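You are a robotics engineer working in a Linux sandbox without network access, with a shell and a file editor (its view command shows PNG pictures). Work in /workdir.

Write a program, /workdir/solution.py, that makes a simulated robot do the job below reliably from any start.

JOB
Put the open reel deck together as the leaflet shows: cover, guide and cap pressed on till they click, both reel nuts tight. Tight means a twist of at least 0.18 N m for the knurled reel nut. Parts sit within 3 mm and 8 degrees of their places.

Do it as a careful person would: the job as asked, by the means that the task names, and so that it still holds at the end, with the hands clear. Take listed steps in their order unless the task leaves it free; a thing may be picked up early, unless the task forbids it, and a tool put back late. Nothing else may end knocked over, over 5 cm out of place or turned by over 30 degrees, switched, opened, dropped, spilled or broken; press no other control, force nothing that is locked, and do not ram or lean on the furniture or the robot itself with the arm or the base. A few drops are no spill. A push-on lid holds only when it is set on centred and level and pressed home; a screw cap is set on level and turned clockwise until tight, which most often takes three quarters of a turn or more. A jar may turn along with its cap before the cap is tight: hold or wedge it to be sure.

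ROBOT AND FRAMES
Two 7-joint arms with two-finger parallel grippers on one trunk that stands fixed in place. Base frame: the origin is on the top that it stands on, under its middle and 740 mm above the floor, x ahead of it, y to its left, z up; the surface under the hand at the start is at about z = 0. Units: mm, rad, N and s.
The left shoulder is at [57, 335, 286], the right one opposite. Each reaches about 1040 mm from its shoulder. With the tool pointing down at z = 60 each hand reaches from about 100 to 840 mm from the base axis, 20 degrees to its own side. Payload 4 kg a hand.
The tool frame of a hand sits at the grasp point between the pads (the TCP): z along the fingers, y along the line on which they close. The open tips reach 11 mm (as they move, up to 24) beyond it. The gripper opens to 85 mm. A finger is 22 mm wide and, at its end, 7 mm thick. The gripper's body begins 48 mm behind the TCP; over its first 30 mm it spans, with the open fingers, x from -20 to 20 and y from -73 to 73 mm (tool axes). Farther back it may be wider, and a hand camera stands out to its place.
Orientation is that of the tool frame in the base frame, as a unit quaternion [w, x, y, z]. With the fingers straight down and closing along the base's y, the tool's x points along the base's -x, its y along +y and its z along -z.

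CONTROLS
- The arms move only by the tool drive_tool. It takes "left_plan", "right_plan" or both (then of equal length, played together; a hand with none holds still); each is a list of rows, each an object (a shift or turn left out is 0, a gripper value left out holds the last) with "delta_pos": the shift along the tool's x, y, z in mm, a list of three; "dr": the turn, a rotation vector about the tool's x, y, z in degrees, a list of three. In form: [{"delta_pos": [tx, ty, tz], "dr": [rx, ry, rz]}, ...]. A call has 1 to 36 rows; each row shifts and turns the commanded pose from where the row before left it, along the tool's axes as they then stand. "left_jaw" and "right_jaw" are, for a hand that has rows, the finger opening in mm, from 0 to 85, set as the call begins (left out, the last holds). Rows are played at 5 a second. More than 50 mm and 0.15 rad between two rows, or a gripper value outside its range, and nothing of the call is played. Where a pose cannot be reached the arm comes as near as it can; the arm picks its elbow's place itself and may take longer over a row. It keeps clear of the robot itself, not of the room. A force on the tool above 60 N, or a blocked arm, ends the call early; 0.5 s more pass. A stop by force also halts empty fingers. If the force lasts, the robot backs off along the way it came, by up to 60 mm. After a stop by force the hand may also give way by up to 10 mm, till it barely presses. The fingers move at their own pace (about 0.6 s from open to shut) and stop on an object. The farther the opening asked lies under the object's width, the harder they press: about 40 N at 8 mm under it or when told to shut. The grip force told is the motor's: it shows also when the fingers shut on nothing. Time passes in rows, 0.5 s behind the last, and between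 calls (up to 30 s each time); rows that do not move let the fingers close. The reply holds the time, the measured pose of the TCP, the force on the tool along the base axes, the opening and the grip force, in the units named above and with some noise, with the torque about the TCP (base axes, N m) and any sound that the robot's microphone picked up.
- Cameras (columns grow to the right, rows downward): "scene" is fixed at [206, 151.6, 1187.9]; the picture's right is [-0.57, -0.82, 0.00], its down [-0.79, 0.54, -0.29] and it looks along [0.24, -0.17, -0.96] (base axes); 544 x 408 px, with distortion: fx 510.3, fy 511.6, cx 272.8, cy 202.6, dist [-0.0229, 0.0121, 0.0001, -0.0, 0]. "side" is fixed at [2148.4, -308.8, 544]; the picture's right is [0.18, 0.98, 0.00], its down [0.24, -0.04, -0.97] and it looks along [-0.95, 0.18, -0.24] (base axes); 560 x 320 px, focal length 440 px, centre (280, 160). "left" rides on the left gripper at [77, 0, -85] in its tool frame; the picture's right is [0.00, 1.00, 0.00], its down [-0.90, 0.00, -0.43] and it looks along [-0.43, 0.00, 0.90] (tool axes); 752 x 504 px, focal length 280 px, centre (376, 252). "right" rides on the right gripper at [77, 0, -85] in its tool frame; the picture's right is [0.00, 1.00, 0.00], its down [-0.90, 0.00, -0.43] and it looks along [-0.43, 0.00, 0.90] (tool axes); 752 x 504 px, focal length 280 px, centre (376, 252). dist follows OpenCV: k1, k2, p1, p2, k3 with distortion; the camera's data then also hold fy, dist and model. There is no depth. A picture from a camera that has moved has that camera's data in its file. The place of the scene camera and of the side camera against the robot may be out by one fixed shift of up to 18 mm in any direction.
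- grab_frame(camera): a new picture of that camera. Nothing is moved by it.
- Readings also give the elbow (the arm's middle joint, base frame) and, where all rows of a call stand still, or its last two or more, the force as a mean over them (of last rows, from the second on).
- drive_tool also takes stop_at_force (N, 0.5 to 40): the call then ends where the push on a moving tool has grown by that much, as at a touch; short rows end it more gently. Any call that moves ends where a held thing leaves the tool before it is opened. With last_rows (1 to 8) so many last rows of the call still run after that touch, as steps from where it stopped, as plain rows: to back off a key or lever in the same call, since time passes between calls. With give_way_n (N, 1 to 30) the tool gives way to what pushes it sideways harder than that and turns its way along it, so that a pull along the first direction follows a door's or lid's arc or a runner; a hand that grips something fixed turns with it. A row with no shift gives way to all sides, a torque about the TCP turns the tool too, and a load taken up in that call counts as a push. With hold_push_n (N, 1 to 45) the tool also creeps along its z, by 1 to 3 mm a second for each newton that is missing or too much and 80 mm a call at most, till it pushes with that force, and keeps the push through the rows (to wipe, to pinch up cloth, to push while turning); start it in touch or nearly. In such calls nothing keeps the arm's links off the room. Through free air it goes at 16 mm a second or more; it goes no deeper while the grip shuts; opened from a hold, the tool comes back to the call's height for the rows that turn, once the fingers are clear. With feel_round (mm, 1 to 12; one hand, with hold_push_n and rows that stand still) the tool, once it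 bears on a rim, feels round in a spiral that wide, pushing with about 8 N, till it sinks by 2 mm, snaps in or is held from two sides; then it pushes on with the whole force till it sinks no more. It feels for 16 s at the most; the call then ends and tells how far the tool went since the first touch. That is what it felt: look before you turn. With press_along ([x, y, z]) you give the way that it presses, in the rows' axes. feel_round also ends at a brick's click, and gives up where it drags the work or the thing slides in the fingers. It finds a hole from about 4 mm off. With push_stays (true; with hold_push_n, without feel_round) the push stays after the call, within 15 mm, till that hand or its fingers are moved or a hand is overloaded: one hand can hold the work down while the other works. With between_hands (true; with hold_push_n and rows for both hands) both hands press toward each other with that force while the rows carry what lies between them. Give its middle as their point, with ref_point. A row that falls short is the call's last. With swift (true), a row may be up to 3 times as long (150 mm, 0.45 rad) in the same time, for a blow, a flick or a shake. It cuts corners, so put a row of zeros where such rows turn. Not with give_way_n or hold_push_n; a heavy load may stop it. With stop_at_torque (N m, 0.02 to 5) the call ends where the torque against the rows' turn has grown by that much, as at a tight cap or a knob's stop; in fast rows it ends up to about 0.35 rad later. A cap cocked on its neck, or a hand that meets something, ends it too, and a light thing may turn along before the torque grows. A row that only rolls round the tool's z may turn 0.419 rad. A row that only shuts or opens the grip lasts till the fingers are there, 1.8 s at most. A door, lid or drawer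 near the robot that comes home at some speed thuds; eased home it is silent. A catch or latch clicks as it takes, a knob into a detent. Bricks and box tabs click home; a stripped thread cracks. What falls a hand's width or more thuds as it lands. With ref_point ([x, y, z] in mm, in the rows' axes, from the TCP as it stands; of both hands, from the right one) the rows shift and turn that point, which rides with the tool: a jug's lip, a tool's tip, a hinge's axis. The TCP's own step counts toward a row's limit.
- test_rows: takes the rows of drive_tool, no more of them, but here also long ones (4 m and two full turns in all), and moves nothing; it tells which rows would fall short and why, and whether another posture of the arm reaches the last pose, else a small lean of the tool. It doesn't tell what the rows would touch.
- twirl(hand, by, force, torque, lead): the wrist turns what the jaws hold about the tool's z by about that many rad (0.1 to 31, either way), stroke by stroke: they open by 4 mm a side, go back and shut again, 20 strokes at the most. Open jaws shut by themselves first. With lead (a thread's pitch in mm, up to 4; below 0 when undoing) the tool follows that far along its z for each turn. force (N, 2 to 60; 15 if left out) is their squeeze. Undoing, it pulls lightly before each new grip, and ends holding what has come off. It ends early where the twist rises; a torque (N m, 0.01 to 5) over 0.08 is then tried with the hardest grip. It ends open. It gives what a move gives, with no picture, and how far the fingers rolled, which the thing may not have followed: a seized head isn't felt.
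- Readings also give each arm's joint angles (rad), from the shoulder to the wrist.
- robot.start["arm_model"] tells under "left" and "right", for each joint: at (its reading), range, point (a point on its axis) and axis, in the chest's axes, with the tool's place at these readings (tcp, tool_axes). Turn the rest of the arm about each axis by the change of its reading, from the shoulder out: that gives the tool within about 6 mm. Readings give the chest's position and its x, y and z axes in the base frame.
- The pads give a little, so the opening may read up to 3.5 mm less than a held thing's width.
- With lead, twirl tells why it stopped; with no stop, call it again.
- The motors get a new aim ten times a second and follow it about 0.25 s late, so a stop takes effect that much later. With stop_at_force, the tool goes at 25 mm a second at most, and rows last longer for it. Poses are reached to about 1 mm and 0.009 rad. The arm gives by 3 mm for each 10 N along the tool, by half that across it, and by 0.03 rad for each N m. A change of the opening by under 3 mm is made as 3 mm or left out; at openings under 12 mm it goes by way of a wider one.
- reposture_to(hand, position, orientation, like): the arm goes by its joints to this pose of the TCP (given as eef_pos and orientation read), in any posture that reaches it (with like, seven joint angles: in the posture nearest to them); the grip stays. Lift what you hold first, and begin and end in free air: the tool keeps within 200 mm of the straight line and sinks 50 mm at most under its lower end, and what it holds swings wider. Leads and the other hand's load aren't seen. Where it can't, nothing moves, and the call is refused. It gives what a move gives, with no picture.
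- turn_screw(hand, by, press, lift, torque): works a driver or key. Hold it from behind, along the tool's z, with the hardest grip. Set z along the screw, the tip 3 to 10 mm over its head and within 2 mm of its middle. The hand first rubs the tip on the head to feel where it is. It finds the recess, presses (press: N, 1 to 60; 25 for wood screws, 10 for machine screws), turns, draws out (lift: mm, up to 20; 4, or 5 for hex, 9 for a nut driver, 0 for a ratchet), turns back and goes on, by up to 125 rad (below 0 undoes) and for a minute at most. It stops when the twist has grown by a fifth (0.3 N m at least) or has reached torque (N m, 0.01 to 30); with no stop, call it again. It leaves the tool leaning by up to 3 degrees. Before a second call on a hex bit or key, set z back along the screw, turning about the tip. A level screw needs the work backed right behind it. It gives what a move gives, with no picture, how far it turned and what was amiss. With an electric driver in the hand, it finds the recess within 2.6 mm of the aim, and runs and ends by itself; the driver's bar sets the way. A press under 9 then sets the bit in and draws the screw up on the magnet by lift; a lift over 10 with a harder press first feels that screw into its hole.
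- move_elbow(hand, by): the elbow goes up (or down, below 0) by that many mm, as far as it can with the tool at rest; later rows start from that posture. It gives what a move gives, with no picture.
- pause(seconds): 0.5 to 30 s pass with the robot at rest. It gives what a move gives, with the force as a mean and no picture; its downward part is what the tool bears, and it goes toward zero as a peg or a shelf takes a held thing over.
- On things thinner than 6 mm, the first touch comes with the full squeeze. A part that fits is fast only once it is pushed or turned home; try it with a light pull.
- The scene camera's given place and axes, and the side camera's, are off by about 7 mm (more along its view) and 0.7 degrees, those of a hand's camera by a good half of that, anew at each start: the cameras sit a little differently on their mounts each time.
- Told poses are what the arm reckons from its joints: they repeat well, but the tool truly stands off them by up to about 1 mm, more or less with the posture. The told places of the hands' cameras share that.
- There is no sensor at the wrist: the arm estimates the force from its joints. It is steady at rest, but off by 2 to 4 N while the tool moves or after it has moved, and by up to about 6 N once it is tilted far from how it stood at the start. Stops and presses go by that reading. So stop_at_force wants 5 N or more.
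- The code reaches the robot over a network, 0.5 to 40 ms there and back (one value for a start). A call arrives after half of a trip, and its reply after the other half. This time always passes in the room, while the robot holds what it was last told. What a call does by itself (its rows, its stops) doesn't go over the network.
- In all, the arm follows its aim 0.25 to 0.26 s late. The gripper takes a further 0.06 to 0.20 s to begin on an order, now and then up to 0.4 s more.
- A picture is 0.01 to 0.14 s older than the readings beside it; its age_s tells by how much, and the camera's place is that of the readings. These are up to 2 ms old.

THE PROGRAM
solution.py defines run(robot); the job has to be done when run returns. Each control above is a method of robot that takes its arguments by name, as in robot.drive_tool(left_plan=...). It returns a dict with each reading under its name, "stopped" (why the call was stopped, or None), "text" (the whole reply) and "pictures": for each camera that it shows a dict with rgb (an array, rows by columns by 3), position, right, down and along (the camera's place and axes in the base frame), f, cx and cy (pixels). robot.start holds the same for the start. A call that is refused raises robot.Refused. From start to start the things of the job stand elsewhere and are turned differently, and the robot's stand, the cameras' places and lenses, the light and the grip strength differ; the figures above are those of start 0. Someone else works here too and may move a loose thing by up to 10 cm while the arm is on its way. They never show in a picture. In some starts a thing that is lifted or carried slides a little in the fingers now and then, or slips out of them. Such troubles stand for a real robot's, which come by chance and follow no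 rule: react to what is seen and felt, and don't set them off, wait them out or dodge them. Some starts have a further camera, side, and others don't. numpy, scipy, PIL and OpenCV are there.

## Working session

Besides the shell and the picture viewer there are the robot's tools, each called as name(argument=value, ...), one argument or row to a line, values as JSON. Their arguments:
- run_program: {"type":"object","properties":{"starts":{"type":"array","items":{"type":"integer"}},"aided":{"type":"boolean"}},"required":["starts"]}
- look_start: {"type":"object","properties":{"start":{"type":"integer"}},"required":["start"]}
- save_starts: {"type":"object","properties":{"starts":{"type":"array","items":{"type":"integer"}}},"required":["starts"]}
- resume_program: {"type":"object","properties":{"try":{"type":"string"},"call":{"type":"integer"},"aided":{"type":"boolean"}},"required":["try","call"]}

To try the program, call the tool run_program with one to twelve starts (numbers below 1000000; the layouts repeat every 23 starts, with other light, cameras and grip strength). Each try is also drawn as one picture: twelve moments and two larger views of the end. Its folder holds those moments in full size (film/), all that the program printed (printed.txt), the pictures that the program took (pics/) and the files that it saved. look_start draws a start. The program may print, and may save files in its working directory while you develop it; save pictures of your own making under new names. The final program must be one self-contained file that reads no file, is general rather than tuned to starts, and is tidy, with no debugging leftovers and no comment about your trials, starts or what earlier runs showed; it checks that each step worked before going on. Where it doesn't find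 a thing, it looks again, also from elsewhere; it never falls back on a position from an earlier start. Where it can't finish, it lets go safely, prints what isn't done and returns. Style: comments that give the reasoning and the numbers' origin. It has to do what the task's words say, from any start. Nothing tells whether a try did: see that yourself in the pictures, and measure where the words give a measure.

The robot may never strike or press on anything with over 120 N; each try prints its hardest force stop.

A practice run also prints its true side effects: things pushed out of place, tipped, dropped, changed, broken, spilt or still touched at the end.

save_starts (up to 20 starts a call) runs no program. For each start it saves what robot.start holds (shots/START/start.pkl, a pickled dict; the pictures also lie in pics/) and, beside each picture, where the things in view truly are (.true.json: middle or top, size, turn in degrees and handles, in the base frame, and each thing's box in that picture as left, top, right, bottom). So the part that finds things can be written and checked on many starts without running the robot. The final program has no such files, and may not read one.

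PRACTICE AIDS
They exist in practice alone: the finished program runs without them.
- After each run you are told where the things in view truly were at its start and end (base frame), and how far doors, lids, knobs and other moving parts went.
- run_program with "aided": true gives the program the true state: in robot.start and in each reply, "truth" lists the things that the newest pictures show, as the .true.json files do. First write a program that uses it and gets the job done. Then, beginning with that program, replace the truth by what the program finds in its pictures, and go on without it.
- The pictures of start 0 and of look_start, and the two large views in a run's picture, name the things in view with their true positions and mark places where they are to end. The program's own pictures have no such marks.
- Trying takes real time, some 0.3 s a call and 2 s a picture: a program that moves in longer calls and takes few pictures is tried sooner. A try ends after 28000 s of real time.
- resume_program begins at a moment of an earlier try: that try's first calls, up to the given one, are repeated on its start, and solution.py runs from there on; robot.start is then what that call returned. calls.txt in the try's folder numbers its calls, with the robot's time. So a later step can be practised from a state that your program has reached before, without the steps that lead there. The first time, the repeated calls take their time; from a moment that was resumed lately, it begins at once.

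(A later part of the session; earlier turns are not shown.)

```bash
cd /workdir; cat src/50_world.py src/60_arm.py src/70_survey.py src/72_finding.py
```

```text
# ---------------------------------------------------------------------------
# What is known about the table.
# ---------------------------------------------------------------------------

class Part:
    """One part: where it is (None while that isn't known) and whether it is on the deck yet."""

    def __init__(self, name, kind, seat):
        self.name, self.kind, self.seat = name, kind, seat
        self.T, self.last_seen, self.fitted = None, None, False

    def solid(self):
        return self.kind.body.moved(self.T)


class World:
    """Poses of everything found so far, and the solids that follow from them."""

    def __init__(self):
        self.deck, self.leaflet, self.boards, self.parts, self.arms = None, None, [], [], []

    def blinds(self, without=()):
        """The big things that may hide a loose part from a camera."""
        solids = [rod(*arm.chain.shoulder[:2], 48, 0, 340) for arm in self.arms]
        if self.deck is not None:
            solids += [s.moved(self.deck) for s in DECK_BODY]
        if self.leaflet is not None:
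            solids.append(LEAFLET_BODY[0].moved(self.leaflet))
        return solids + [p.solid() for p in self.parts if p.kind is REEL and p.T is not None and p not in without]

    def obstacles(self, arm, without=(), links=False):
        """What that arm's hand, or its links, must keep clear of."""
        # Until the leaflet, the tallest thing on the table, is found, it may be anywhere.
        solids = [box(-3000, 3000, -3000, 3000, -500, 265 if self.leaflet is None else 0), *POLE]
        for other in self.arms:
            if other is not arm:
                solids += other.as_solids()
            if other is not arm or not links:
                solids.append(rod(*other.chain.shoulder[:2], 52, 0, 350))
        if self.leaflet is not None:
            solids += [s.moved(self.leaflet) for s in LEAFLET_BODY]
        if self.deck is not None:
            solids += [s.moved(self.deck) for s in (*DECK_BODY, *DECK_FITTINGS, *POSTS.values())]
        for board in self.boards:
            solids += [s.moved(board) for s in (BOARD_BODY, *BOARD_POSTS)]
        return solids + [p.solid() for p in self.parts if p.T is not None and p not in without]


# ---------------------------------------------------------------------------
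# Moving an arm clear of everything that is known.
# ---------------------------------------------------------------------------

class Trouble(Exception):
    """A step did not go as planned."""


class Dropped(Trouble):
    """What the hand held has left it."""


class Arm:
    """One arm with its gripper and camera."""

    ROOM = 14           # mm kept between the hand and anything else on the way
    LINK_ROOM = 4       # the links' balls are roomy already

    def __init__(self, robot, hand, world):
        self.robot, self.hand, self.world = robot, hand, world
        self.chain, self.lens = Chain(robot.start, hand), Lens()
        self.deck = None            # the deck's pose by this arm's own reckoning
        self.held = None            # the part in the fingers ...
        self.in_hand = None         # ... and its pose in the tool frame
        self.note(robot.start)
        self.aim = self.T           # the commanded pose, from which the rows count
        self.jaw = self.width

    def note(self, reply):
        w, x, y, z = reply[self.hand + '_orientation']
        self.T = pose(reply[self.hand + '_eef_pos'], Rotation.from_quat([x, y, z, w]).as_matrix())
        self.q = np.array(reply[self.hand + '_joint angles'])
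        self.width, self.force = reply[self.hand + '_width'], np.array(reply[self.hand + '_ft_force'])
        self.reply = reply
        return reply

    def call(self, control, **arguments):
        try:
            reply = self.note(getattr(self.robot, control)(**arguments))
        except self.robot.Refused as refusal:
            raise Trouble(f'{control} was refused: {refusal}') from None
        if reply['stopped'] or control != 'drive_tool' or 'hold_push_n' in arguments:
            self.aim = self.T
        if self.held and self.jaw == 0 and (self.width < self.held.kind.least_width
                                            or 'left the tool' in (reply['stopped'] or '')):
            part, self.held = self.held, None
            part.T = None
            part.last_seen = (self.T @ self.in_hand)[:3, 3]
            raise Dropped(f'the {part.name} left the fingers')
        return reply

    def drive(self, poses, jaw=None, **options):
        """Play poses as rows; returns why the arm stopped early, or None."""
        if jaw is not None:
            self.jaw = options[self.hand + '_jaw'] = float(np.clip(jaw, 0, 85))
        for i in range(0, len(poses), 36):
            rows = []
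            for T in poses[i:i + 36]:
                step, self.aim = inv(self.aim) @ T, T
                rows.append({'delta_pos': step[:3, 3].tolist(), 'dr': (rotvec(step) / DEG).tolist()})
            stopped = self.call('drive_tool', **{self.hand + '_plan': rows}, **options)['stopped']
            if stopped:
                return stopped
        return None

    def grip(self, jaw):
        """Set the opening and wait for the fingers, which may start 0.6 s late."""
        self.drive([self.aim] * 3, jaw)

    def glide(self, goal, step=12, **options):
        return self.drive(straight(self.aim, goal, step), **options)

    def trim(self, goal, within=0.4):
        """Even out what is left between the measured pose and goal, in free air."""
        for _ in range(3):
            distance, angle = gap(self.T, goal)
            if distance < within and angle < within / 50:
                return
            if distance > 2 or angle > 0.02:
                self.aim = self.T
                self.glide(goal)
            else:
                self.drive([self.aim @ inv(self.T) @ goal] * 2)
                self.aim = goal

    def look(self):
        picture = self.robot.grab_frame(camera=self.hand)['pictures'][self.hand]
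        view = View(picture, self.lens, finger_solids(self.width))
        view.shade(self.world.blinds())
        return view

    # -- planning

    def balls(self):
        hand = hand_balls(round(self.width))
        return np.vstack([hand, balls_at(self.in_hand, self.held.kind.balls)]) if self.held else hand

    def as_solids(self):
        """This arm as an obstacle for the other one."""
        _, points, _ = self.chain.forward(self.q)
        spine = [points[1], points[3], points[5], place(self.T, 0, 0, 25)]
        return [Solid(frame((a + b) / 2, b - a), (r, r, norm(b - a) / 2 + 30), True)
                for a, b, r in zip(spine, spine[1:], (65, 65, 110))]

    def follow(self, q, poses):
        """The postures that the arm will take along poses, if they are in reach and its links stay clear."""
        postures = []
        for T in poses:
            q = self.chain.solve(T, q)
            if q is None:
                return None
            postures.append(q)
        links = np.array([self.chain.link_balls(q) for q in postures])
        return postures if clearance(links, self.world.obstacles(self, links=True)).min() > self.LINK_ROOM else None

    def raised(self, T, height):
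        """T lifted to that height, and drawn in or out as far as the arm's reach asks."""
        T = pose(Z * max(0, height - T[2, 3])) @ T
        out = self.chain.reach(T)
        level = np.sqrt(max(np.clip(norm(out), *REACH) ** 2 - out[2] ** 2, 1e4))
        return pose(unit(out * (1, 1, 0)) * (level - norm(out[:2]))) @ T

    def route(self, goal, q=None, start=None, balls=None, solids=None):
        """Poses to goal: up, across by the joints, down; as low as is clear. None if no way is."""
        q, start = (self.q, self.aim) if q is None else (q, start)
        balls = self.balls() if balls is None else balls
        solids = solids or self.world.obstacles(self)
        ends = clearance(balls_at(np.array([start, goal]), balls), solids)
        step = 22 if self.held else 40
        for height in (0, 120, 160, 210, 280, 350):
            a, b = self.raised(start, height), self.raised(goal, height)
            up = self.follow(q, straight(start, a, step))
            far = self.chain.posture(b)
            if up is None or far is None:
                continue
            n = int(np.abs(far - up[-1]).max() / 0.05) + 2
            across = [self.chain.forward(q)[0] for q in np.linspace(up[-1], far, n)[1:-1]]
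            fine = [start]
            for T in [a, *across, b, goal]:
                fine += straight(fine[-1], T, 8, 0.04)
            fine = np.array(fine)
            # Near the ends the way may be as narrow as the ends themselves are.
            away = [norm(fine[:, :3, 3] - T[:3, 3], axis=1) for T in (start, goal)]
            need = np.minimum(self.ROOM, np.minimum(*(e - 0.7 + 0.1 * d for e, d in zip(ends, away))))
            if (clearance(balls_at(fine[::2], balls), solids) < need[::2]).any():
                continue
            path = eased(fine, step)
            if self.follow(q, path):
                return path
        return None

    def travel(self, goal, jaw=None):
        """Go to goal through free air."""
        if jaw is not None and abs(jaw - self.jaw) > 2:
            self.grip(jaw)
        path = self.route(goal)
        if path is None:
            self.retire()
            path = self.route(goal)
        if path is None:
            raise Trouble(f'the {self.hand} arm finds no clear way')
        stopped = self.drive(path + [goal] * 3)     # still rows, for the arm to come to rest
        if stopped:
            raise Trouble(stopped)
        self.trim(goal, 2)

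    def straighten(self, goal):
        """Go to goal by the joints, with the elbow up: least-motion moves let it wander off."""
        q = self.chain.posture(goal)
        if q is not None:
            x, y, z, w = Rotation.from_matrix(goal[:3, :3]).as_quat()
            self.call('reposture_to', hand=self.hand, position=goal[:3, 3].tolist(),
                      orientation=[w, x, y, z], like=q.tolist())

    def rest_pose(self):
        """High, turned out to the arm's own side and with the wrist's roll in mid range."""
        out = turn(Z, np.sign(self.chain.shoulder[1]) * 25 * DEG)[:3, 0]
        return frame((self.chain.shoulder * (1, 1, 0) + 400 * out + 370 * Z), -Z, out)

    def retire(self):
        """Go to the rest pose; if no planned way leads there, straight up and then by the joints."""
        rest = self.rest_pose()
        if gap(self.T, rest)[0] < 20:
            return
        path = self.route(rest)
        if path is None or self.drive(path):
            self.glide(self.raised(self.T, rest[2, 3]), 25, stop_at_force=20)
        if path is None or abs(self.q[2]) > 0.2 or gap(self.T, rest)[0] > 20:
            self.straighten(rest)

    def viewpoint(self, target, distance, earlier=(), slant=10, fresh_roll=False):
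        """A pose within reach from which the camera sees target above the fingers: about slant
        degrees off the vertical, from another side than the earlier views, and near at hand."""
        polar, azimuth, roll = (grid([1, 15, 28, 42, 55], np.arange(0, 360, 30), np.arange(0, 360, 30)) * DEG).T
        toward = np.column_stack([np.sin(polar) * np.cos(azimuth), np.sin(polar) * np.sin(azimuth), np.cos(polar)])
        sight = frame(target + distance * toward, -toward) @ turn(Z, roll)
        poses = sight @ inv(CAMERA_IN_TOOL @ turn(X, 10 * DEG))
        out = self.chain.reach(poses)
        cost = (np.abs(polar / DEG - slant) / 12 + 3 * (1 + poses[:, 2, 2])
                - 0.3 * poses[:, :3, 0] @ self.T[:3, 0] - 0.3 * (poses[:, :3, 0] * unit(out)).sum(1))
        for view in earlier:
            cost += 2.5 * np.maximum(0, 1 - norm(toward - unit(view.T[:3, 3] - target), axis=1) / 0.6)
            if fresh_roll:
                cost += 2 * np.maximum(0, poses[:, :3, 1] @ view.T[:3, 0]) ** 2
        for solid in self.world.blinds():
            cost += 3 * (solid.entry(target, toward) < distance)
        cost[(norm(out, axis=1) < REACH[0]) | (norm(out, axis=1) > REACH[1])] = np.inf
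        balls, solids = self.balls(), self.world.obstacles(self)
        for i in np.argsort(cost)[:np.isfinite(cost).sum()]:
            if clearance(balls_at(poses[i], balls), solids, 30) > self.ROOM + 6:
                q = self.chain.posture(poses[i])
                if q is not None and abs(q[6]) < 2.7 and abs(q[5]) > 0.15 and self.follow(q, [poses[i]]):
                    return poses[i]
        raise Trouble(f'the {self.hand} hand finds no place to look from')

    def look_at(self, target, distance, earlier=(), **wishes):
        self.travel(self.viewpoint(target, distance, earlier, **wishes))
        return self.look()


def eased(poses, step):
    """Pick rows from closely spaced poses, at most step mm apart and gentler at both ends."""
    cost = np.cumsum([0] + [max(d / step, a / 0.11) for d, a in map(gap, poses[:-1], poses[1:])])
    rows, last = [], 0
    while last < len(poses) - 1:
        pace = min(1, 0.3 + 0.4 * min(cost[last], cost[-1] - cost[last]))
        last = max(last + 1, np.searchsorted(cost, cost[last] + pace, 'right') - 1)
        rows.append(poses[last])
    return rows


# ---------------------------------------------------------------------------
# Finding the deck, the leaflet and the boards.
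# ---------------------------------------------------------------------------

LEVEL = np.array([1, 1, 0, 0, 0, 0.008])    # spread of a thing that only shifts and turns on a level


def level_poses(T, xs, ys, degrees):
    """A grid of shifts and turns in the frame T."""
    g = grid(xs, ys, degrees)
    return T @ pose(g * (1, 1, 0)) @ turn(Z, g[:, 2] * DEG)


def search(wire, poses, views, step):
    """The best of poses, which lie about step mm apart, improved; and its score."""
    scores = match(wire.thinned(60), poses, views, 3)
    best, score = climb(lambda T: match(wire, T, views, 1.5), poses[np.argsort(-scores)[:25]], LEVEL * step / 2)
    return best[0], score[0]


def find_deck(robot, world):
    """Roughly from the scene camera, or else from a hand; the deck's wire scores about 0.65
    on the deck and up to 0.45 elsewhere."""
    poses = level_poses(pose(PLATE * Z), np.arange(200, 850, 12), np.arange(-450, 450, 12), np.arange(0, 360, 6))
    world.deck, score = search(DECK_WIRE, poses, [View(robot.grab_frame(camera='scene')['pictures']['scene'])], 12)
    for arm in world.arms:
        if score > 0.5:
            return
        world.deck = None
        view = arm.look_at(np.array([480, 0.2 * arm.chain.shoulder[1], PLATE]), 450)
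        arm.retire()
        world.deck, score = search(DECK_WIRE, poses, [view], 12)
    if score < 0.4:
        raise Trouble('the deck was not found')


def calibrate(deck, views, lens):
    """Fit the deck and the camera's mount together. Till then each picture shows the deck
    somewhere else, by up to 15 mm, so its edges are first looked for view by view."""
    as_seen = []
    for view in views:
        view.shade([])
        near = deck @ pose(grid(*[np.arange(-20, 21, 4)] * 3))
        starts = near[np.argsort(-match(DECK_WIRE, near, [view], 3))[:8]]
        best, _ = climb(lambda T: match(DECK_WIRE, T, [view], 1.5), starts, np.array([2, 2, 2, 0.005, 0.005, 0.01]))
        as_seen.append(best[0])
    return refine(DECK_FINE, deck, views, (8, 8, 0.1, 0.002, 0.002, 0.03), (40, 5, 3, 2, 1.5), lens, as_seen)


def white_balance(deck, views, lens):
    """Take the deck's plate, most of which is bare, as this camera's white."""
    plate = grid(np.arange(-140, 141, 8), np.arange(-80, 116, 8), [0.0])
    colours = []
    for view in views:
        pixels, depth = view.project(deck, plate)
        colours.append(view.sample(view.rgb, pixels)[view.shows(pixels, depth)])
    lens.gains = 1 / np.median(np.vstack(colours), 0)


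def survey_deck(arm, world):
    """Look at the deck from several sides and with several rolls of the hand: that gives both
    its pose, as this arm reckons, and how the camera sits on its mount."""
    views = [arm.look_at(place(world.deck, 0, 0, 0), 400)]
    near = np.arange(-48, 49, 6)
    world.deck, _ = search(DECK_WIRE, level_poses(world.deck, near, near, np.arange(-4, 5, 2)), views, 6)
    if world.leaflet is None:
        front = [views[0]]
        for x in (-80, 80):
            front.append(arm.look_at(place(world.deck, x, 200, 40), 420, front, slant=30))
        poses = level_poses(world.deck @ pose(-PLATE * Z), np.arange(-160, 161, 10), np.arange(220, 481, 10),
                            np.arange(-36, 37, 3))
        world.leaflet, score = search(LEAFLET_WIRE, poses, front, 10)
        print('leaflet', score)
    for _ in range(4):
        views.append(arm.look_at(place(world.deck, 0, -10, 0), 240, views, slant=42, fresh_roll=True))
    arm.deck, share = calibrate(world.deck, views, arm.lens)
    white_balance(arm.deck, views, arm.lens)
    world.deck = arm.deck
    print(arm.hand, 'deck', arm.deck[:3, 3], np.degrees(rotvec(arm.deck)), share, arm.lens.mount[:3, 3], np.degrees(rotvec(arm.lens.mount)))
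    return views


def survey_side(arm, world, side):
    """Four pictures that cover the table on one side of the deck (side is -1 or 1)."""
    return [arm.look_at(place(world.deck, side * x, y, -PLATE), 300)
            for x, y in ((265, -105), (430, -105), (430, 105), (265, 105))]


# ---------------------------------------------------------------------------
# Finding the parts.
# ---------------------------------------------------------------------------

def ground(world, spots):
    """For places on the table: the height of what lies there, and, beside a board, the vector
    from the board's edge to the place."""
    height, beside = np.zeros(len(spots)), np.full((len(spots), 3), 1e3)
    for T, body, top in [(board, BOARD_BODY, BOARD) for board in world.boards] + [(world.deck, DECK_BODY[0], PLATE)]:
        local = move(inv(T @ body.T), spots) * (1, 1, 0)
        out = (local - local.clip(-body.half, body.half)) @ T[:3, :3].T
        height[norm(out, axis=1) < 0.01] = top
        if body is BOARD_BODY:
            beside = np.where(norm(out, axis=1, keepdims=True) < norm(beside, axis=1, keepdims=True), out, beside)
    return height, beside


def stances(kind, every):
    """The orientations in which a part can rest on a level: upright, or with every, all of them."""
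    def turned_round(R, span, step):
        return turn(Z, np.arange(0, span, step) * DEG) @ R
    flat, side, head = np.eye(4), turn(X, np.pi / 2), turn(X, np.pi)
    if kind is REEL:
        return turned_round(flat, 120, 8)
    if kind is COVER:
        ways = [turned_round(flat, 180, 9)]
        others = [turned_round(head, 180, 9), turned_round(side, 360, 9), turned_round(turn(Y, np.pi / 2), 360, 15)]
    else:
        ways = [flat[None]]
        others = [turned_round(side, 180, 18)] if kind.either_way_up else [head[None], turned_round(side, 360, 18)]
    return np.concatenate(ways + others * every)


def resting(kind, R, spots, height, beside):
    """A part's poses at spots in the stance R: level, or tipped off a board's edge onto the table."""
    points = move(R, kind.balls[:, :3])
    half, away, out = -points[:, 2].min(), norm(beside, axis=1), unit(beside)
    tilt, overhang = np.zeros((2, len(spots)))
    near = np.flatnonzero((height == 0) & (away < norm(points[:, :2], axis=1).max() + 4))
    reach = (out[near] @ points.T).max(1)
    for _ in range(4):      # its underside lies on the edge, and its far rim on the table
        overhang[near] = ((away[near] - half * np.sin(tilt[near])) / np.cos(tilt[near])).clip(0)
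        tilt[near] = np.arcsin(np.minimum(BOARD / (reach + overhang[near]), 0.75))
    tilt[near[overhang[near] > reach]] = 0
    z = np.where(tilt > 0, BOARD - overhang * np.sin(tilt), height) + half * np.cos(tilt)
    return pose(spots * (1, 1, 0) + z[:, None] * Z) @ turn(np.cross(Z, out), tilt) @ R


def likeness(kind, poses, views, blur=1.2):
    """How well the pictures show such a part at each pose: by its edges, less up to 60 % for wrong colours."""
    edges = match(kind.wire, poses, views, blur)
    return edges if kind is REEL else edges * (0.4 + 0.6 * tint(kind.patches, poses, views))


def sightings(world, kind, spots, views, every, count):
    """The count likeliest poses of such a part at spots, and their likeness, the best first."""
    height, beside = ground(world, spots)
    poses = np.concatenate([resting(kind, R, spots, height, beside) for R in stances(kind, every)])
    if kind is REEL:
        stands = [board @ pose(REEL_STAND) for board in world.boards]
        poses = np.concatenate([poses, *(T @ stances(kind, every) for T in stands
                                         if norm(spots[:, :2] - T[:2, 3], axis=1).min() < 10)])
    weight = np.ones(len(poses)) if kind is REEL else tint(kind.patches, poses, views)
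    keep = np.argsort(-weight)[:max(200, (weight > 0.25).sum())]
    scores = match(kind.wire.thinned(70), poses[keep], views, 2.2) * (0.4 + 0.6 * weight[keep])
    starts = distinct(poses[keep], scores, 3 * count + 6)
    spread = np.array([1.2, 1.2, 0.4, 0.04, 0.04, 0.05]) * ((1, 1, 1, 0.3, 0.3, 0.5) if kind is REEL else 1)
    poses, scores = climb(lambda T: likeness(kind, T, views), starts, spread, 5, 40)
    found = []
    for T, score in zip(poses, scores):
        if all(norm(T[:3, 3] - other[:3, 3]) > kind.body.half[1] for other, _ in found):
            found.append((T, score))
    return found[:count]


def distinct(poses, scores, count):
    """The best poses that differ from each other by 7 mm or by 40 degrees of their axis."""
    order = np.argsort(-scores)[:3000]
    poses, best = poses[order], []
    while len(poses) and len(best) < count:
        best.append(poses[0])
        poses = poses[(norm(poses[:, :3, 3] - best[-1][:3, 3], axis=1) > 7) | (poses[:, :3, 2] @ best[-1][:3, 2] < 0.77)]
    return best


def disc(centre, radius, step):
    spots = grid(*[np.arange(-(radius // step), radius // step + 1) * step] * 2, [0])
    return centre * (1, 1, 0) + spots[norm(spots, axis=1) <= radius]


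def side_spots(world, side, step):
    """The table on one side of the deck, as far as parts are laid out."""
    return move(world.deck, grid(side * np.arange(170, 545, step), np.arange(-245, 230, step), [-PLATE]))


def find_board(world, side, views):
    """The board on that side. Its wire is the same both ways round; its reel stands toward the back."""
    poses = level_poses(world.deck @ pose(-PLATE * Z), side * np.arange(250, 430, 6), np.arange(-150, 151, 6), np.arange(-24, 25, 2))
    board, score = search(BOARD_WIRE, poses, views, 6)
    return refine(BOARD_WIRE, board, views, 3 * LEVEL)[0], score
```

```bash
cd /workdir; cat src/75_planning.py; for f in p2 tworld viz closeset t8 fake build; do echo "#### $f"; cat dev/$f.py; done
```

```text
# ---------------------------------------------------------------------------
# Choosing how to take a part and where to bring it. A grasp's pitch is the angle between the
# fingers and the part's axis. Costs are in no unit; 1 is about as bad as 15 degrees of pitch.
# ---------------------------------------------------------------------------

# Where a part is brought: to its seat, or onto the deck's plate for a better grip. The hand can't
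# lean by much more than 60 degrees, so a part that lies on its head is turned in two steps.
SEAT, UPRIGHT, LYING, INVERTED = GOALS = 'seat', 'upright', 'lying', 'inverted'
TILTS = {UPRIGHT: [0], LYING: [90, -90], INVERTED: [180]}
SPARE_SPOTS = [(0, 5), (0, 80), (122, -60), (-125, -45)]    # free plate, the last two even with the reels on
REEL_SPOT = (0, 98)     # a reel that is in the way lies here clear of the platters, 32 mm over the edge
APPROACH = 45           # mm of straight way along the fingers, to a part and away from it
MOST_FALL = 8           # mm that a part may sink between the pads when it is let go
LEAST_ROOM = 1.8        # the hand stands within about 1 mm of where it is told


@functools.lru_cache(None)
def grasps(kind):
    """The ways to hold a part: tool poses in its frame, widths, pitches (degrees) and costs.
    Each turns about a pivot on the pads, 8 mm behind the tips, which lies at some height on the
    part's axis or up to 7.5 mm aside of it."""
    if kind is REEL:    # pinched at the rim, with one finger in a window
        spin, side, pitch, height = grid([30, 150, 270], [90, 270], np.arange(-30, 31, 15), [1, 3, 5, 7]).T
        aside, width = 0 * spin, np.full(len(spin), kind.width)
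        pivot = turn(Z, spin * DEG) @ pose(58.5 * X + height[:, None] * Z) @ turn(Z, side * DEG)
    else:
        spins = np.arange(0, 360, 15 if kind.body.is_round else 90)
        spin, pitch, height, aside = grid(spins, np.arange(-165, 181, 15), np.arange(-12, 19, 1.5), [-7.5, -5.5, -3, 0, 3, 5.5, 7.5]).T
        pivot = turn(Z, spin * DEG) @ pose(aside[:, None] * X + height[:, None] * Z)
        width = np.where((spin % 180 > 0) & (not kind.body.is_round), 2 * kind.body.half[0], kind.width)
    # How much of the part's height bears on a pad (22 by 38 mm), 1.5 mm or more inside its edges?
    up, sin, cos = np.linspace(-0.5, 0.5, 25)[:, None] * kind.height - height, np.sin(pitch * DEG), np.cos(pitch * DEG)
    across, deep = aside * cos + up * sin, aside * sin - up * cos
    bearing = ((np.abs(across) <= 9.5) & (deep <= 6.5) & (deep >= -28)).mean(0) * kind.height
    cost = 0.5 * (min(kind.height, 16) - bearing).clip(0) + np.abs(aside) / 4 + (width > kind.width)
    keep = (bearing >= 5.5) & (deep.mean(0) > -11) & (aside * sin >= 0) & (np.abs(across.mean(0)) < 8.5)
    poses = pivot @ turn(Y, np.pi + pitch * DEG) @ pose((8 - tip(width))[:, None] * Z)
    return poses[keep], width[keep], np.abs(pitch[keep]), cost[keep]


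@functools.lru_cache(None)
def jaw_balls(width, opening):
    """The hand at that opening, and its pads once more as they are when shut on width."""
    return np.vstack([hand_balls(opening), *(as_balls(pad.skin(8)) for pad in finger_solids(width)[0:5:4])])


def crowding(poses, balls, solids):
    """The cost of the hand's nearness to things: inf where it would touch. What the tips stand
    just above is harmless, so the cost is taken with the hand 4 mm higher."""
    cost, free = np.full(len(poses), np.inf), np.arange(len(poses))
    for some in (balls[::7], balls):
        free = free[clearance(balls_at(poses[free], some), solids, 3) > LEAST_ROOM]
    cost[free] = 0.8 * (6 - clearance(balls_at(pose(4 * Z) @ poses[free], balls), solids, 6))
    return cost


def strain(arm, poses):
    """The cost of a pose near the ends of the reach, or with the hand far from upright."""
    out = norm(arm.chain.reach(poses), axis=-1)
    margin = np.minimum(out - REACH[0], FULL_REACH - out)
    lean = np.arccos(np.clip(-poses[:, 2, 2], -1, 1)) / DEG
    return np.where((margin > 0) & (lean < 68), (25 - margin).clip(0) / 15 + lean / 30 + (lean - 45).clip(0) / 8, np.inf)


def backed_off(T, distance=APPROACH):
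    return T @ pose(-distance * Z)


def lift_off(world, part, T):
    """Corner poses of the way up with a part: first out sideways if it lies under a reel."""
    aside = np.zeros(3)
    for reel in world.parts:
        if reel.kind is REEL and reel is not part and reel.T is not None and reel.T[2, 3] > part.T[2, 3] + 15:
            points = move(part.T, part.kind.balls[:, :3]) - reel.T[:3, 3]
            under = REEL.body.half[0] + 6 - norm(points[:, :2], axis=1).min()
            aside += max(0, under) * unit((part.T[:3, 3] - reel.T[:3, 3]) * (1, 1, 0))
    first = [pose(5 * Z) @ T, pose(5 * Z + aside) @ T] if aside.any() else []
    return first + [pose(aside + (25 if part.kind is REEL else 45) * Z) @ T]


def through(start, corners, step):
    poses = [start]
    for corner in corners:
        poses += straight(poses[-1], corner, step)
    return poses[1:]


def pad_corners(width):
    """The corners of the pads' ends, in the tool frame."""
    return np.stack([np.stack([x + 0 * width, y * width / 2, tip(width)], -1) for x in (-11, 11) for y in (-1, 1)], -2)


def placings(arm, part, grasp, width, goal):
    """The poses at which the part may be let go for goal, the hand holding it at grasp; how far
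    it then falls; and the hand's pose for the grip after that."""
    if goal == SEAT:
        poses = arm.deck @ part.seat.T @ turn(Z, np.array(part.kind.turns) * DEG)
        return poses, np.zeros(len(poses)), poses @ grasp
    level = turn(Z, np.arctan2(grasp[0, 1], grasp[1, 1]))       # makes the fingers' line level
    poses, falls, regrips = [], [], []
    for u, v in [REEL_SPOT] if part.kind is REEL else SPARE_SPOTS:
        for tilt in TILTS[goal]:
            R = turn(Y, tilt * DEG) @ level
            height = -move(R, part.kind.balls[:, :3])[:, 2].min()
            fall = max(0, 2.3 - height - move(R @ grasp, pad_corners(width))[:, 2].min())   # keeps the pads off the plate
            spot = arm.deck @ pose((u, v, height + fall)) @ turn(Z, np.arange(0, 360, 30) * DEG)
            poses.append(spot @ R)
            falls += [fall] * len(spot)
            regrips.append(spot @ turn(Z, np.pi * (tilt < 0)) @ turn(Y, (225 if tilt else 180) * DEG) @ pose(-30 * Z))
    return np.concatenate(poses), np.array(falls), np.concatenate(regrips)


def hover(part, goal):
    """The shift from where a part is put to where it waits: 8 mm over its post, or the plate."""
    return pose((8 + (part.seat.rise if goal == SEAT else 0)) * Z)


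def choose_placing(arm, part, grasp, width, goal, q, start):
    """The best of placings to which the arm finds a way from start, with its cost; or None."""
    solids = arm.world.obstacles(arm, [part])
    poses, falls, regrips = placings(arm, part, grasp, width, goal)
    tools = poses @ grasp
    cost = strain(arm, tools) + strain(arm, regrips) + np.where(falls < MOST_FALL, 0, np.inf)
    hand, load = jaw_balls(width, part.kind.opening(width, tight=True)), balls_at(inv(grasp), part.kind.balls)
    if goal != SEAT:    # with room around it for the next grip
        beside = [solid for solid in solids if solid.high[2] > PLATE + 6]
        room = clearance(balls_at(tools, load), beside, 30)
        cost += np.where(room > 3, (30 - room) / 10, np.inf)
    for hands in [tools] if goal in (SEAT, UPRIGHT) else [tools, regrips]:
        cost[np.isfinite(cost)] += crowding(hands[np.isfinite(cost)], hand, solids)
    cost -= 0.4 * (tools[:, :3, 0] * unit(arm.chain.reach(tools) * (1, 1, 0))).sum(1)   # the roll in mid range
    fit = (i for i in np.argsort(cost)[:np.isfinite(cost).sum()]
           if all(arm.chain.posture(T) is not None for T in (tools[i], regrips[i])))
    for i in itertools.islice(fit, 6):
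        over = pose(20 * Z) @ hover(part, goal) @ tools[i]
        way = np.array(through(over, [tools[i], backed_off(tools[i])], 15))
        if np.isfinite(crowding(way, hand, solids)).all():
            route = arm.route(over, q, start, np.vstack([hand, load]), solids)
            postures = route and arm.follow(q, route + list(way))
            if postures:
                return poses[i], cost[i]
    return None


class Plan:
    """How one arm takes a part (at the pose T, to hold it at grasp), and where to."""

    def __init__(self, arm, T, grasp, width, opening, goal, cost):
        self.arm, self.T, self.grasp, self.width, self.opening = arm, T, grasp, width, opening
        self.goal, self.cost = goal, cost


def options(arm, part, goals, solids):
    """Yields the plans whose grasp is clear, the cheapest first; clearances are dear, so they are
    measured batch by batch as their turn comes."""
    kind = part.kind
    held_at, widths, pitches, costs = grasps(kind)
    corners = pad_corners(widths)
    past_foot = (2 - kind.height / 2 - move(held_at, corners)[..., 2].min(1)).clip(0)   # 0: the pads end 2 mm short of it
    extras = {SEAT: np.where((pitches <= kind.most_pitch) & ((past_foot == 0) | (kind is REEL)), pitches / 15, np.inf),
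              UPRIGHT: np.where((pitches <= 60) & (past_foot < MOST_FALL - 1), 8 + pitches / 30 + 0.7 * past_foot, np.inf),
              LYING: np.where((pitches > 60) & (pitches <= 135), 16 + pitches / 30, np.inf),
              INVERTED: np.where(pitches >= 135, 28, np.inf)}
    floor = move(part.T, kind.balls[:, :3])[:, 2].min() if kind is not REEL else 0
    waiting = []
    # In a corner the hand may come 10 degrees askew, for a light part rights itself between the pads.
    for skew, tight, surcharge in [(0, False, 0), (0, True, 1.5)] + [(10, False, 6), (-10, False, 6)] * (kind is not REEL):
        tools = part.T @ held_at @ pose(15 * Z) @ turn(X, skew * DEG) @ pose(-15 * Z)
        slope = np.abs(tools[:, 2, 1])      # of the fingers' line
        total = costs + surcharge + strain(arm, tools) + slope
        total[(slope > 0.7) | (move(tools, corners)[..., 2].min(1) < floor + 1)] = np.inf
        waiting += [Plan(arm, tools[i], held_at[i], widths[i], kind.opening(widths[i], tight), goal, total[i] + extras[goal][i])
                    for goal in goals for i in np.flatnonzero(np.isfinite(total + extras[goal]))]
    waiting.sort(key=lambda plan: plan.cost)
    ready = []
    while waiting or ready:
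        if ready and (not waiting or ready[0].cost <= waiting[0].cost):
            yield ready.pop(0)
            continue
        batch, waiting = waiting[:150], waiting[150:]
        for jaws in {(plan.width, plan.opening) for plan in batch}:
            alike = [plan for plan in batch if (plan.width, plan.opening) == jaws]
            for plan, cost in zip(alike, crowding(np.array([p.T for p in alike]), jaw_balls(*jaws), solids)):
                plan.cost += cost
        ready = sorted(ready + [plan for plan in batch if np.isfinite(plan.cost)], key=lambda plan: plan.cost)


def plan_pick(arm, part, goals=GOALS):
    """The cheapest plan for that arm whose whole way is clear; None if there is none."""
    solids, failed = arm.world.obstacles(arm, [part]), []
    for plan in options(arm, part, goals, solids):
        T, hand = plan.T, jaw_balls(plan.width, plan.opening)
        if any(other.goal == plan.goal and np.less(gap(T, other.T), (3.5, 0.01)).all() for other in failed):
            continue
        inward, outward = straight(backed_off(T), T, 10), through(T, lift_off(arm.world, part, T), 10)
        if not np.isfinite(crowding(np.array(inward + outward), hand, solids)).all():
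            continue
        route = arm.route(backed_off(T), balls=hand) if arm.chain.posture(T) is not None else None
        postures = route and arm.follow(arm.q, route + inward + outward)
        if postures and choose_placing(arm, part, plan.grasp, plan.width, plan.goal, postures[-1], outward[-1]):
            return plan
        failed.append(plan)
    return None
#### p2
import pickle, time
np.set_printoptions(precision=1,suppress=True,linewidth=200)
KINDS={'head cover':COVER,'rubber pinch roller':ROLLER,'brass tape guide':GUIDE,'roller cap':CAP,'reel platter':PLATTER,'knurled reel nut':NUT,'silver tape reel':REEL,'empty red reel':REEL}
REC=[]
def say(arm,what,G=None):
    r=arm.reply; extra=[l for l in r['text'].split('\n') if not l.startswith(('left_','right_','time','chest','hardest','stops so')) and 'joints allow' not in l]
    s=''
    if G is not None:
        P=inv(arm.deck)@arm.T@inv(G); s=f'part {P[:3,3]} tilt {np.degrees(P[:2,2])}'
    print(f'  {what}: {s} F {arm.force} w {arm.width} t {r["time"]:.0f} | {r["stopped"] or ""} | {extra or ""}')
def snap(arm,part,tag,P=None):
    r=arm.robot.grab_frame(camera=arm.hand); picture=r['pictures'][arm.hand]
    REC.append(dict(picture={**picture,'rgb':cv2.imencode('.png',picture['rgb'])[1]},hand=arm.hand,width=arm.width,truth=r.get('truth'),name=part.name,tag=tag,P=P,tool=arm.T,deck=arm.deck,mount=arm.lens.mount))
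    c=[t for t in r['truth'] if KINDS.get(t['name']) is part.kind]
    if c and P is not None:
        t=min(c,key=lambda t:norm(np.array(t['centre'])-P[:3,3])); return t
def job(world,part):
    kind=part.kind
    arms=sorted(world.arms,key=lambda a:-a.chain.shoulder[1]*(part.T[1,3]-world.deck[1,3]))
    for k in range(5):
        plan=plan_pick(arms[0],part) or plan_pick(arms[1],part)
        if plan is None: print('NO PLAN',part.name); return
        arm=plan.arm; arms.sort(key=lambda a:a is not arm); arms[1].retire(); G=plan.grasp; T=plan.T
        print(part.name,arm.hand,plan.goal,'pitch',round(np.degrees(np.arccos(np.clip(-G[2,2],-1,1)))),'skew',round(gap(T,part.T@G)[1]/DEG),'cost',round(plan.cost))
        arm.travel(backed_off(T),plan.opening); t=snap(arm,part,'before',part.T)
        if k and t: print('   staged truth',np.array(t['centre'])-part.T[:3,3],t['tilt'])
        arm.glide(backed_off(T,12)); arm.trim(backed_off(T,12))
        if arm.glide(T,5,stop_at_force=10): say(arm,'approach')
        arm.trim(T); arm.grip(0); arm.grip(0); say(arm,'gripped')
        up=through(arm.aim,lift_off(world,part,T),8); arm.drive(up); part.T=None; arm.held=part; arm.in_hand=inv(G)
        P,_=choose_placing(arm,part,G,plan.width,plan.goal,arm.q,arm.aim)
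        over=hover(part,plan.goal)@P@G
        arm.travel(pose(20*Z)@over); arm.glide(over); arm.drive([over]*2); arm.trim(over,0.25)
        t=snap(arm,part,'hover',arm.T@inv(G))
        if t: print('   held truth-told',np.array(t['centre'])-(arm.T@inv(G))[:3,3],t['tilt'])
        if plan.goal!=SEAT:
            arm.glide(P@G,2,stop_at_force=6); say(arm,'set down',G)
        else:
            arm.glide(pose(-4*Z)@P@G,2,stop_at_force=8); say(arm,'down',G)
            high=(inv(P)@arm.T@inv(G))[2,3]
            if kind is not NUT:
                if high>3.5:
                    arm.drive([arm.aim]*8,hold_push_n=10,feel_round=4,press_along=arm.aim[2,:3].__neg__().tolist()); say(arm,'feel',G)
                for f in ((20,30,40) if part.seat.clicks else (8,)):
                    arm.drive([arm.aim]*8,hold_push_n=f,press_along=(-arm.aim[2,:3]).tolist()); say(arm,f'push {f}',G)
                    if 'heard' in arm.reply['text']: break
            else:
                arm.held=None
                for j in range(4):
                    arm.call('twirl',hand=arm.hand,by=6.3*4,lead=1.0,torque=0.25,force=15); say(arm,'twirl',G)
                    if 'no stop' not in arm.reply['text'] and j>0: break
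        snap(arm,part,'home',P)
        arm.held=None; arm.grip(kind.opening(plan.width,True)); arm.glide(backed_off(arm.aim))
        part.T=P.copy()
        t=snap(arm,part,'after',P)
        if t: print('   truth',place(inv(arm.deck),*t['centre']),t['yaw'],t['tilt'])
        if plan.goal==SEAT: return
        part.T[2,3]-=move(P,kind.balls[:,:3])[:,2].min()-arm.deck[2,3]
def run(robot):
    world=World(); world.arms=[Arm(robot,h,world) for h in ('right','left')]
    for arm in world.arms: arm.retire()
    find_deck(robot,world)
    for arm in world.arms:
        survey_deck(arm,world); arm.retire()
    d=[t for t in robot.start['truth'] if t['name']=='open reel deck'][0]
    TT=[T for T in TRUTHS.values() if any(t['name']==d['name'] and t['centre']==d['centre'] and t['yaw']==d['yaw'] for t in T) and all(t in T for t in [{k:u[k] for k in ('name','centre','yaw','tilt')} for u in robot.start['truth'] if u['name'] in KINDS])][0]
    D=truth_world(world,TT)
    for p in world.parts:
        arm=world.arms[int(p.T[1,3]>world.deck[1,3])]; p.T[:2,3]+=arm.deck[:2,3]-D[:2,3]
    for part in world.parts:
        try: job(world,part)
        except Trouble as e:
            print('TROUBLE',e)
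            for a in world.arms: a.held=None; a.grip(60)
    for arm in world.arms: arm.retire()
    pickle.dump(REC,open('rec.pkl','wb'))
#### tworld
def tilted_pose(t,boards):
    """full pose from a truth record; the tilt's direction from the nearest board edge"""
    T=pose(t['centre'])@turn(Z,t.get('yaw',0)*DEG); a=t.get('tilt',0)*DEG
    if a<0.03: return T
    if a>3: return T@turn(X,np.pi)
    B=min(boards,key=lambda B:norm(B[:2,3]-T[:2,3])); l=place(inv(B),*t['centre'])
    out=B[:3,0]*np.sign(l[0]) if abs(l[0])-95>abs(l[1])-155 else B[:3,1]*np.sign(l[1])
    return nudge(T,np.r_[0,0,0,np.cross(Z,out)*a])
def truth_world(world,TT):
    d=[t for t in TT if t['name']=='open reel deck'][0]; D=pose((*d['centre'][:2],68))@turn(Z,d['yaw']*DEG)@pose((0,-1.5,0))
    world.boards=[]
    for n,a in (('silver tape reel',20),('empty red reel',-20)):
        t=[t for t in TT if t['name']==n][0]; world.boards.append(pose((*t['centre'][:2],0))@turn(Z,(t['yaw']+a)*DEG)@pose((0,-75,0)))
    world.parts=[Part(*s) for s in STEPS]
    for p in world.parts:
        c=[t for t in TT if KINDS.get(t['name']) is p.kind]
        if p.kind is REEL: c=[t for t in c if p.name.split()[0] in t['name']]
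        c.sort(key=lambda t:place(inv(D),*t['centre'])[0]*p.seat.at[0])
        p.T=tilted_pose(c[-1],world.boards) if c else None
    return D
#### viz
import sys; sys.path.insert(0,'/workdir/dev')
import build,time,pickle,glob,json; exec(build.text(skip=['90_']))
from vw import mont
from truth import truth
np.set_printoptions(precision=2,suppress=True,linewidth=200)
def draw(view,items,k=1,im=None):
    im=cv2.resize(view.rgb,None,fx=k,fy=k,interpolation=cv2.INTER_CUBIC) if im is None else im
    for wire,T,col in items:
        px,al,w=view.outline(wire,T)
        for p,a,ww in zip(px,al,w):
            if ww>0:
                c=(p+0.5)*k-0.5; cv2.line(im,tuple(np.int32((c-a*1.5)*16)),tuple(np.int32((c+a*1.5)*16)),col,1,cv2.LINE_AA,4)
    return im
def yaw(T): return np.degrees(np.arctan2(T[1,0],T[0,0]))
def tpose(t): return pose(t['centre'])@turn(Z,t['yaw']*DEG)
def tget(T,name): return [t for t in T if t['name']==name]
def toview(rec,lens):
    v=View({**rec['picture'],'rgb':cv2.imdecode(rec['picture']['rgb'],1)},lens,finger_solids(rec['width'])); v.rec=rec; return v
def survey(path):
    D=pickle.load(open(path,'rb')); D['lens']={}
    for h in ('right','left'):
        L=D['lens'][h]=Lens(); L.mount=D[h+'_mount']
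        for k in ('_deck','_side'): D[h+k]=[toview(r,L) for r in D[h+k]]
    return D
KINDS={'head cover':COVER,'rubber pinch roller':ROLLER,'brass tape guide':GUIDE,'roller cap':CAP,'reel platter':PLATTER,'knurled reel nut':NUT,'silver tape reel':REEL,'empty red reel':REEL}
def crop(v,p,mm=24,n=190,items=()):
    px,d=v.project(np.eye(4),np.array([p],float)); r=mm*279.9/d[0]; k=n/(2*r)
    M=np.array([[k,0,n/2-k*px[0,0]],[0,k,n/2-k*px[0,1]]]); im=cv2.warpAffine(v.rgb,M,(n,n),flags=cv2.INTER_CUBIC)
    for wire,T,col in items:
        q,al,w=v.outline(wire,T)
        for a,b,ww in zip(q@M[:,:2].T+M[:,2],al,w):
            if ww>0: cv2.line(im,tuple(np.int32((a-b*2)*16)),tuple(np.int32((a+b*2)*16)),col,1,cv2.LINE_AA,4)
    return im
#### closeset
exec(open('/workdir/dev/tworld.py').read())
def closeset(starts=(0,3,5,6,7,9,14,15,18,20,21)):
    for s in starts:
        D=survey(f'/workdir/runs/010_start{s}/survey.pkl'); w=World(); deck=truth_world(w,D['truth']); w.deck=D['left_T']
        for h in ('right','left'):
            for name,T,recs in D[h+'_close']:
                kind=KINDS[name]; p=min([p for p in w.parts if p.kind is kind and p.T is not None],key=lambda p:norm(p.T[:3,3]-T[:3,3]))
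                P=p.T.copy(); P[:3,3]+=D[h+'_T'][:3,3]-deck[:3,3]
                views=[toview(r,D['lens'][h]) for r in recs]
                for v in views: v.shade(w.blinds())
                yield s,h,p,P,views,w,D
#### t8
exec(open('/workdir/dev/viz.py').read())
for f in sorted(glob.glob('runs/010_*/survey.pkl')):
    D=survey(f); d=tget(D['truth'],'open reel deck')[0]; T0=pose((*d['centre'][:2],68))@turn(Z,d['yaw']*DEG)@pose((0,-1.5,0)); raw=pickle.load(open(f,'rb'))
    for h in ('right','left'):
        L=D['lens'][h]; L.mount=np.eye(4); views=D[h+'_deck']; t=time.time()
        near=np.arange(-48,49,6); T,_=search(DECK_WIRE,level_poses(T0,near,near,np.arange(-4,5,2)),views[:1],6)
        T,share=calibrate(T,views,L)
        res=[refine(DECK_FINE,T,[v],(2,2,0,0,0,0))[0][:2,3]-T[:2,3] for v in views]
        print(f[9:16],h[0],T[:3,3]-T0[:3,3],round(yaw(T)-yaw(T0),2),round(share,2),L.mount[:3,3],np.degrees(rotvec(L.mount)),'res',norm(res,axis=1),round(time.time()-t,1))
        raw[h+'_mount']=L.mount; raw[h+'_T']=T
    pickle.dump(raw,open(f,'wb'))
#### fake
"""kinematic stand-in for the robot"""
class Fake:
    class Refused(Exception): pass
    def __init__(s,n):
        s.start=pickle.load(open(f'/workdir/shots/{n}/start.pkl','rb')); s.K={h:Chain(s.start,h) for h in ('left','right')}
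        s.q={h:np.array(s.start[h+'_joint angles']) for h in s.K}; s.w={h:85. for h in s.K}; s.n=0; s.rows=0; s.hold={h:0 for h in s.K}
        s.cmd={h:s.K[h].forward(s.q[h])[0] for h in s.K}; s.rep=0; s.start=s.out(); s.maxq3=0
    def out(s):
        o=dict(s.start); o['stopped']=None; s.n+=1
        for h in s.K:
            T=s.K[h].forward(s.q[h])[0]; x,y,z,w=Rotation.from_matrix(T[:3,:3]).as_quat()
            o[h+'_eef_pos']=T[:3,3]; o[h+'_orientation']=[w,x,y,z]; o[h+'_joint angles']=s.q[h]; o[h+'_width']=max(s.w[h],s.hold[h])
        return o
    def drive_tool(s,**k):
        for h in s.K:
            if h+'_jaw' in k: s.w[h]=k[h+'_jaw']
            assert len(k.get(h+'_plan',[]))<=36
            for r in k.get(h+'_plan',[]):
                d=np.array(r.get('delta_pos',[0,0,0])); a=np.array(r.get('dr',[0,0,0]))*DEG; s.rows+=1
                assert norm(d)<=50 and norm(a)<=0.15,(d,a)
                s.cmd[h]=s.cmd[h]@pose(d)@turn(a); q=s.K[h].solve(s.cmd[h],s.q[h])
                if q is None: print('   fake: row falls short',h,s.cmd[h][:3,3],s.q[h])
                else: s.q[h]=q; s.maxq3=max(s.maxq3,abs(swivel(s.K[h],q)))
        return s.out()
    def reposture_to(s,hand,position,orientation,like=None):
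        s.q[hand]=np.array(like); s.cmd[hand]=s.K[hand].forward(s.q[hand])[0]; s.rep+=1; return s.out()
def swivel(C,q):
    _,P,_=C.forward(q); a=unit(P[5]-P[1]); e=P[3]-P[1]; side=unit(np.cross(Z,a)); return np.degrees(np.arctan2(e@side,e@np.cross(a,side)))
#### build
"""concatenate src modules (+ optional dev extras) into solution.py"""
import glob,sys
def text(extra=(),skip=()):
    files=[f for f in sorted(glob.glob('/workdir/src/*.py')) if not any(k in f for k in skip)]
    return ''.join(open(f).read() for f in files)+''.join('\n\n'+open(f).read() for f in extra)
if __name__=='__main__':
    out=text(sys.argv[1:]); compile(out,'solution.py','exec'); open('/workdir/solution.py','w').write(out); print(len(out.splitlines()),'lines')
```

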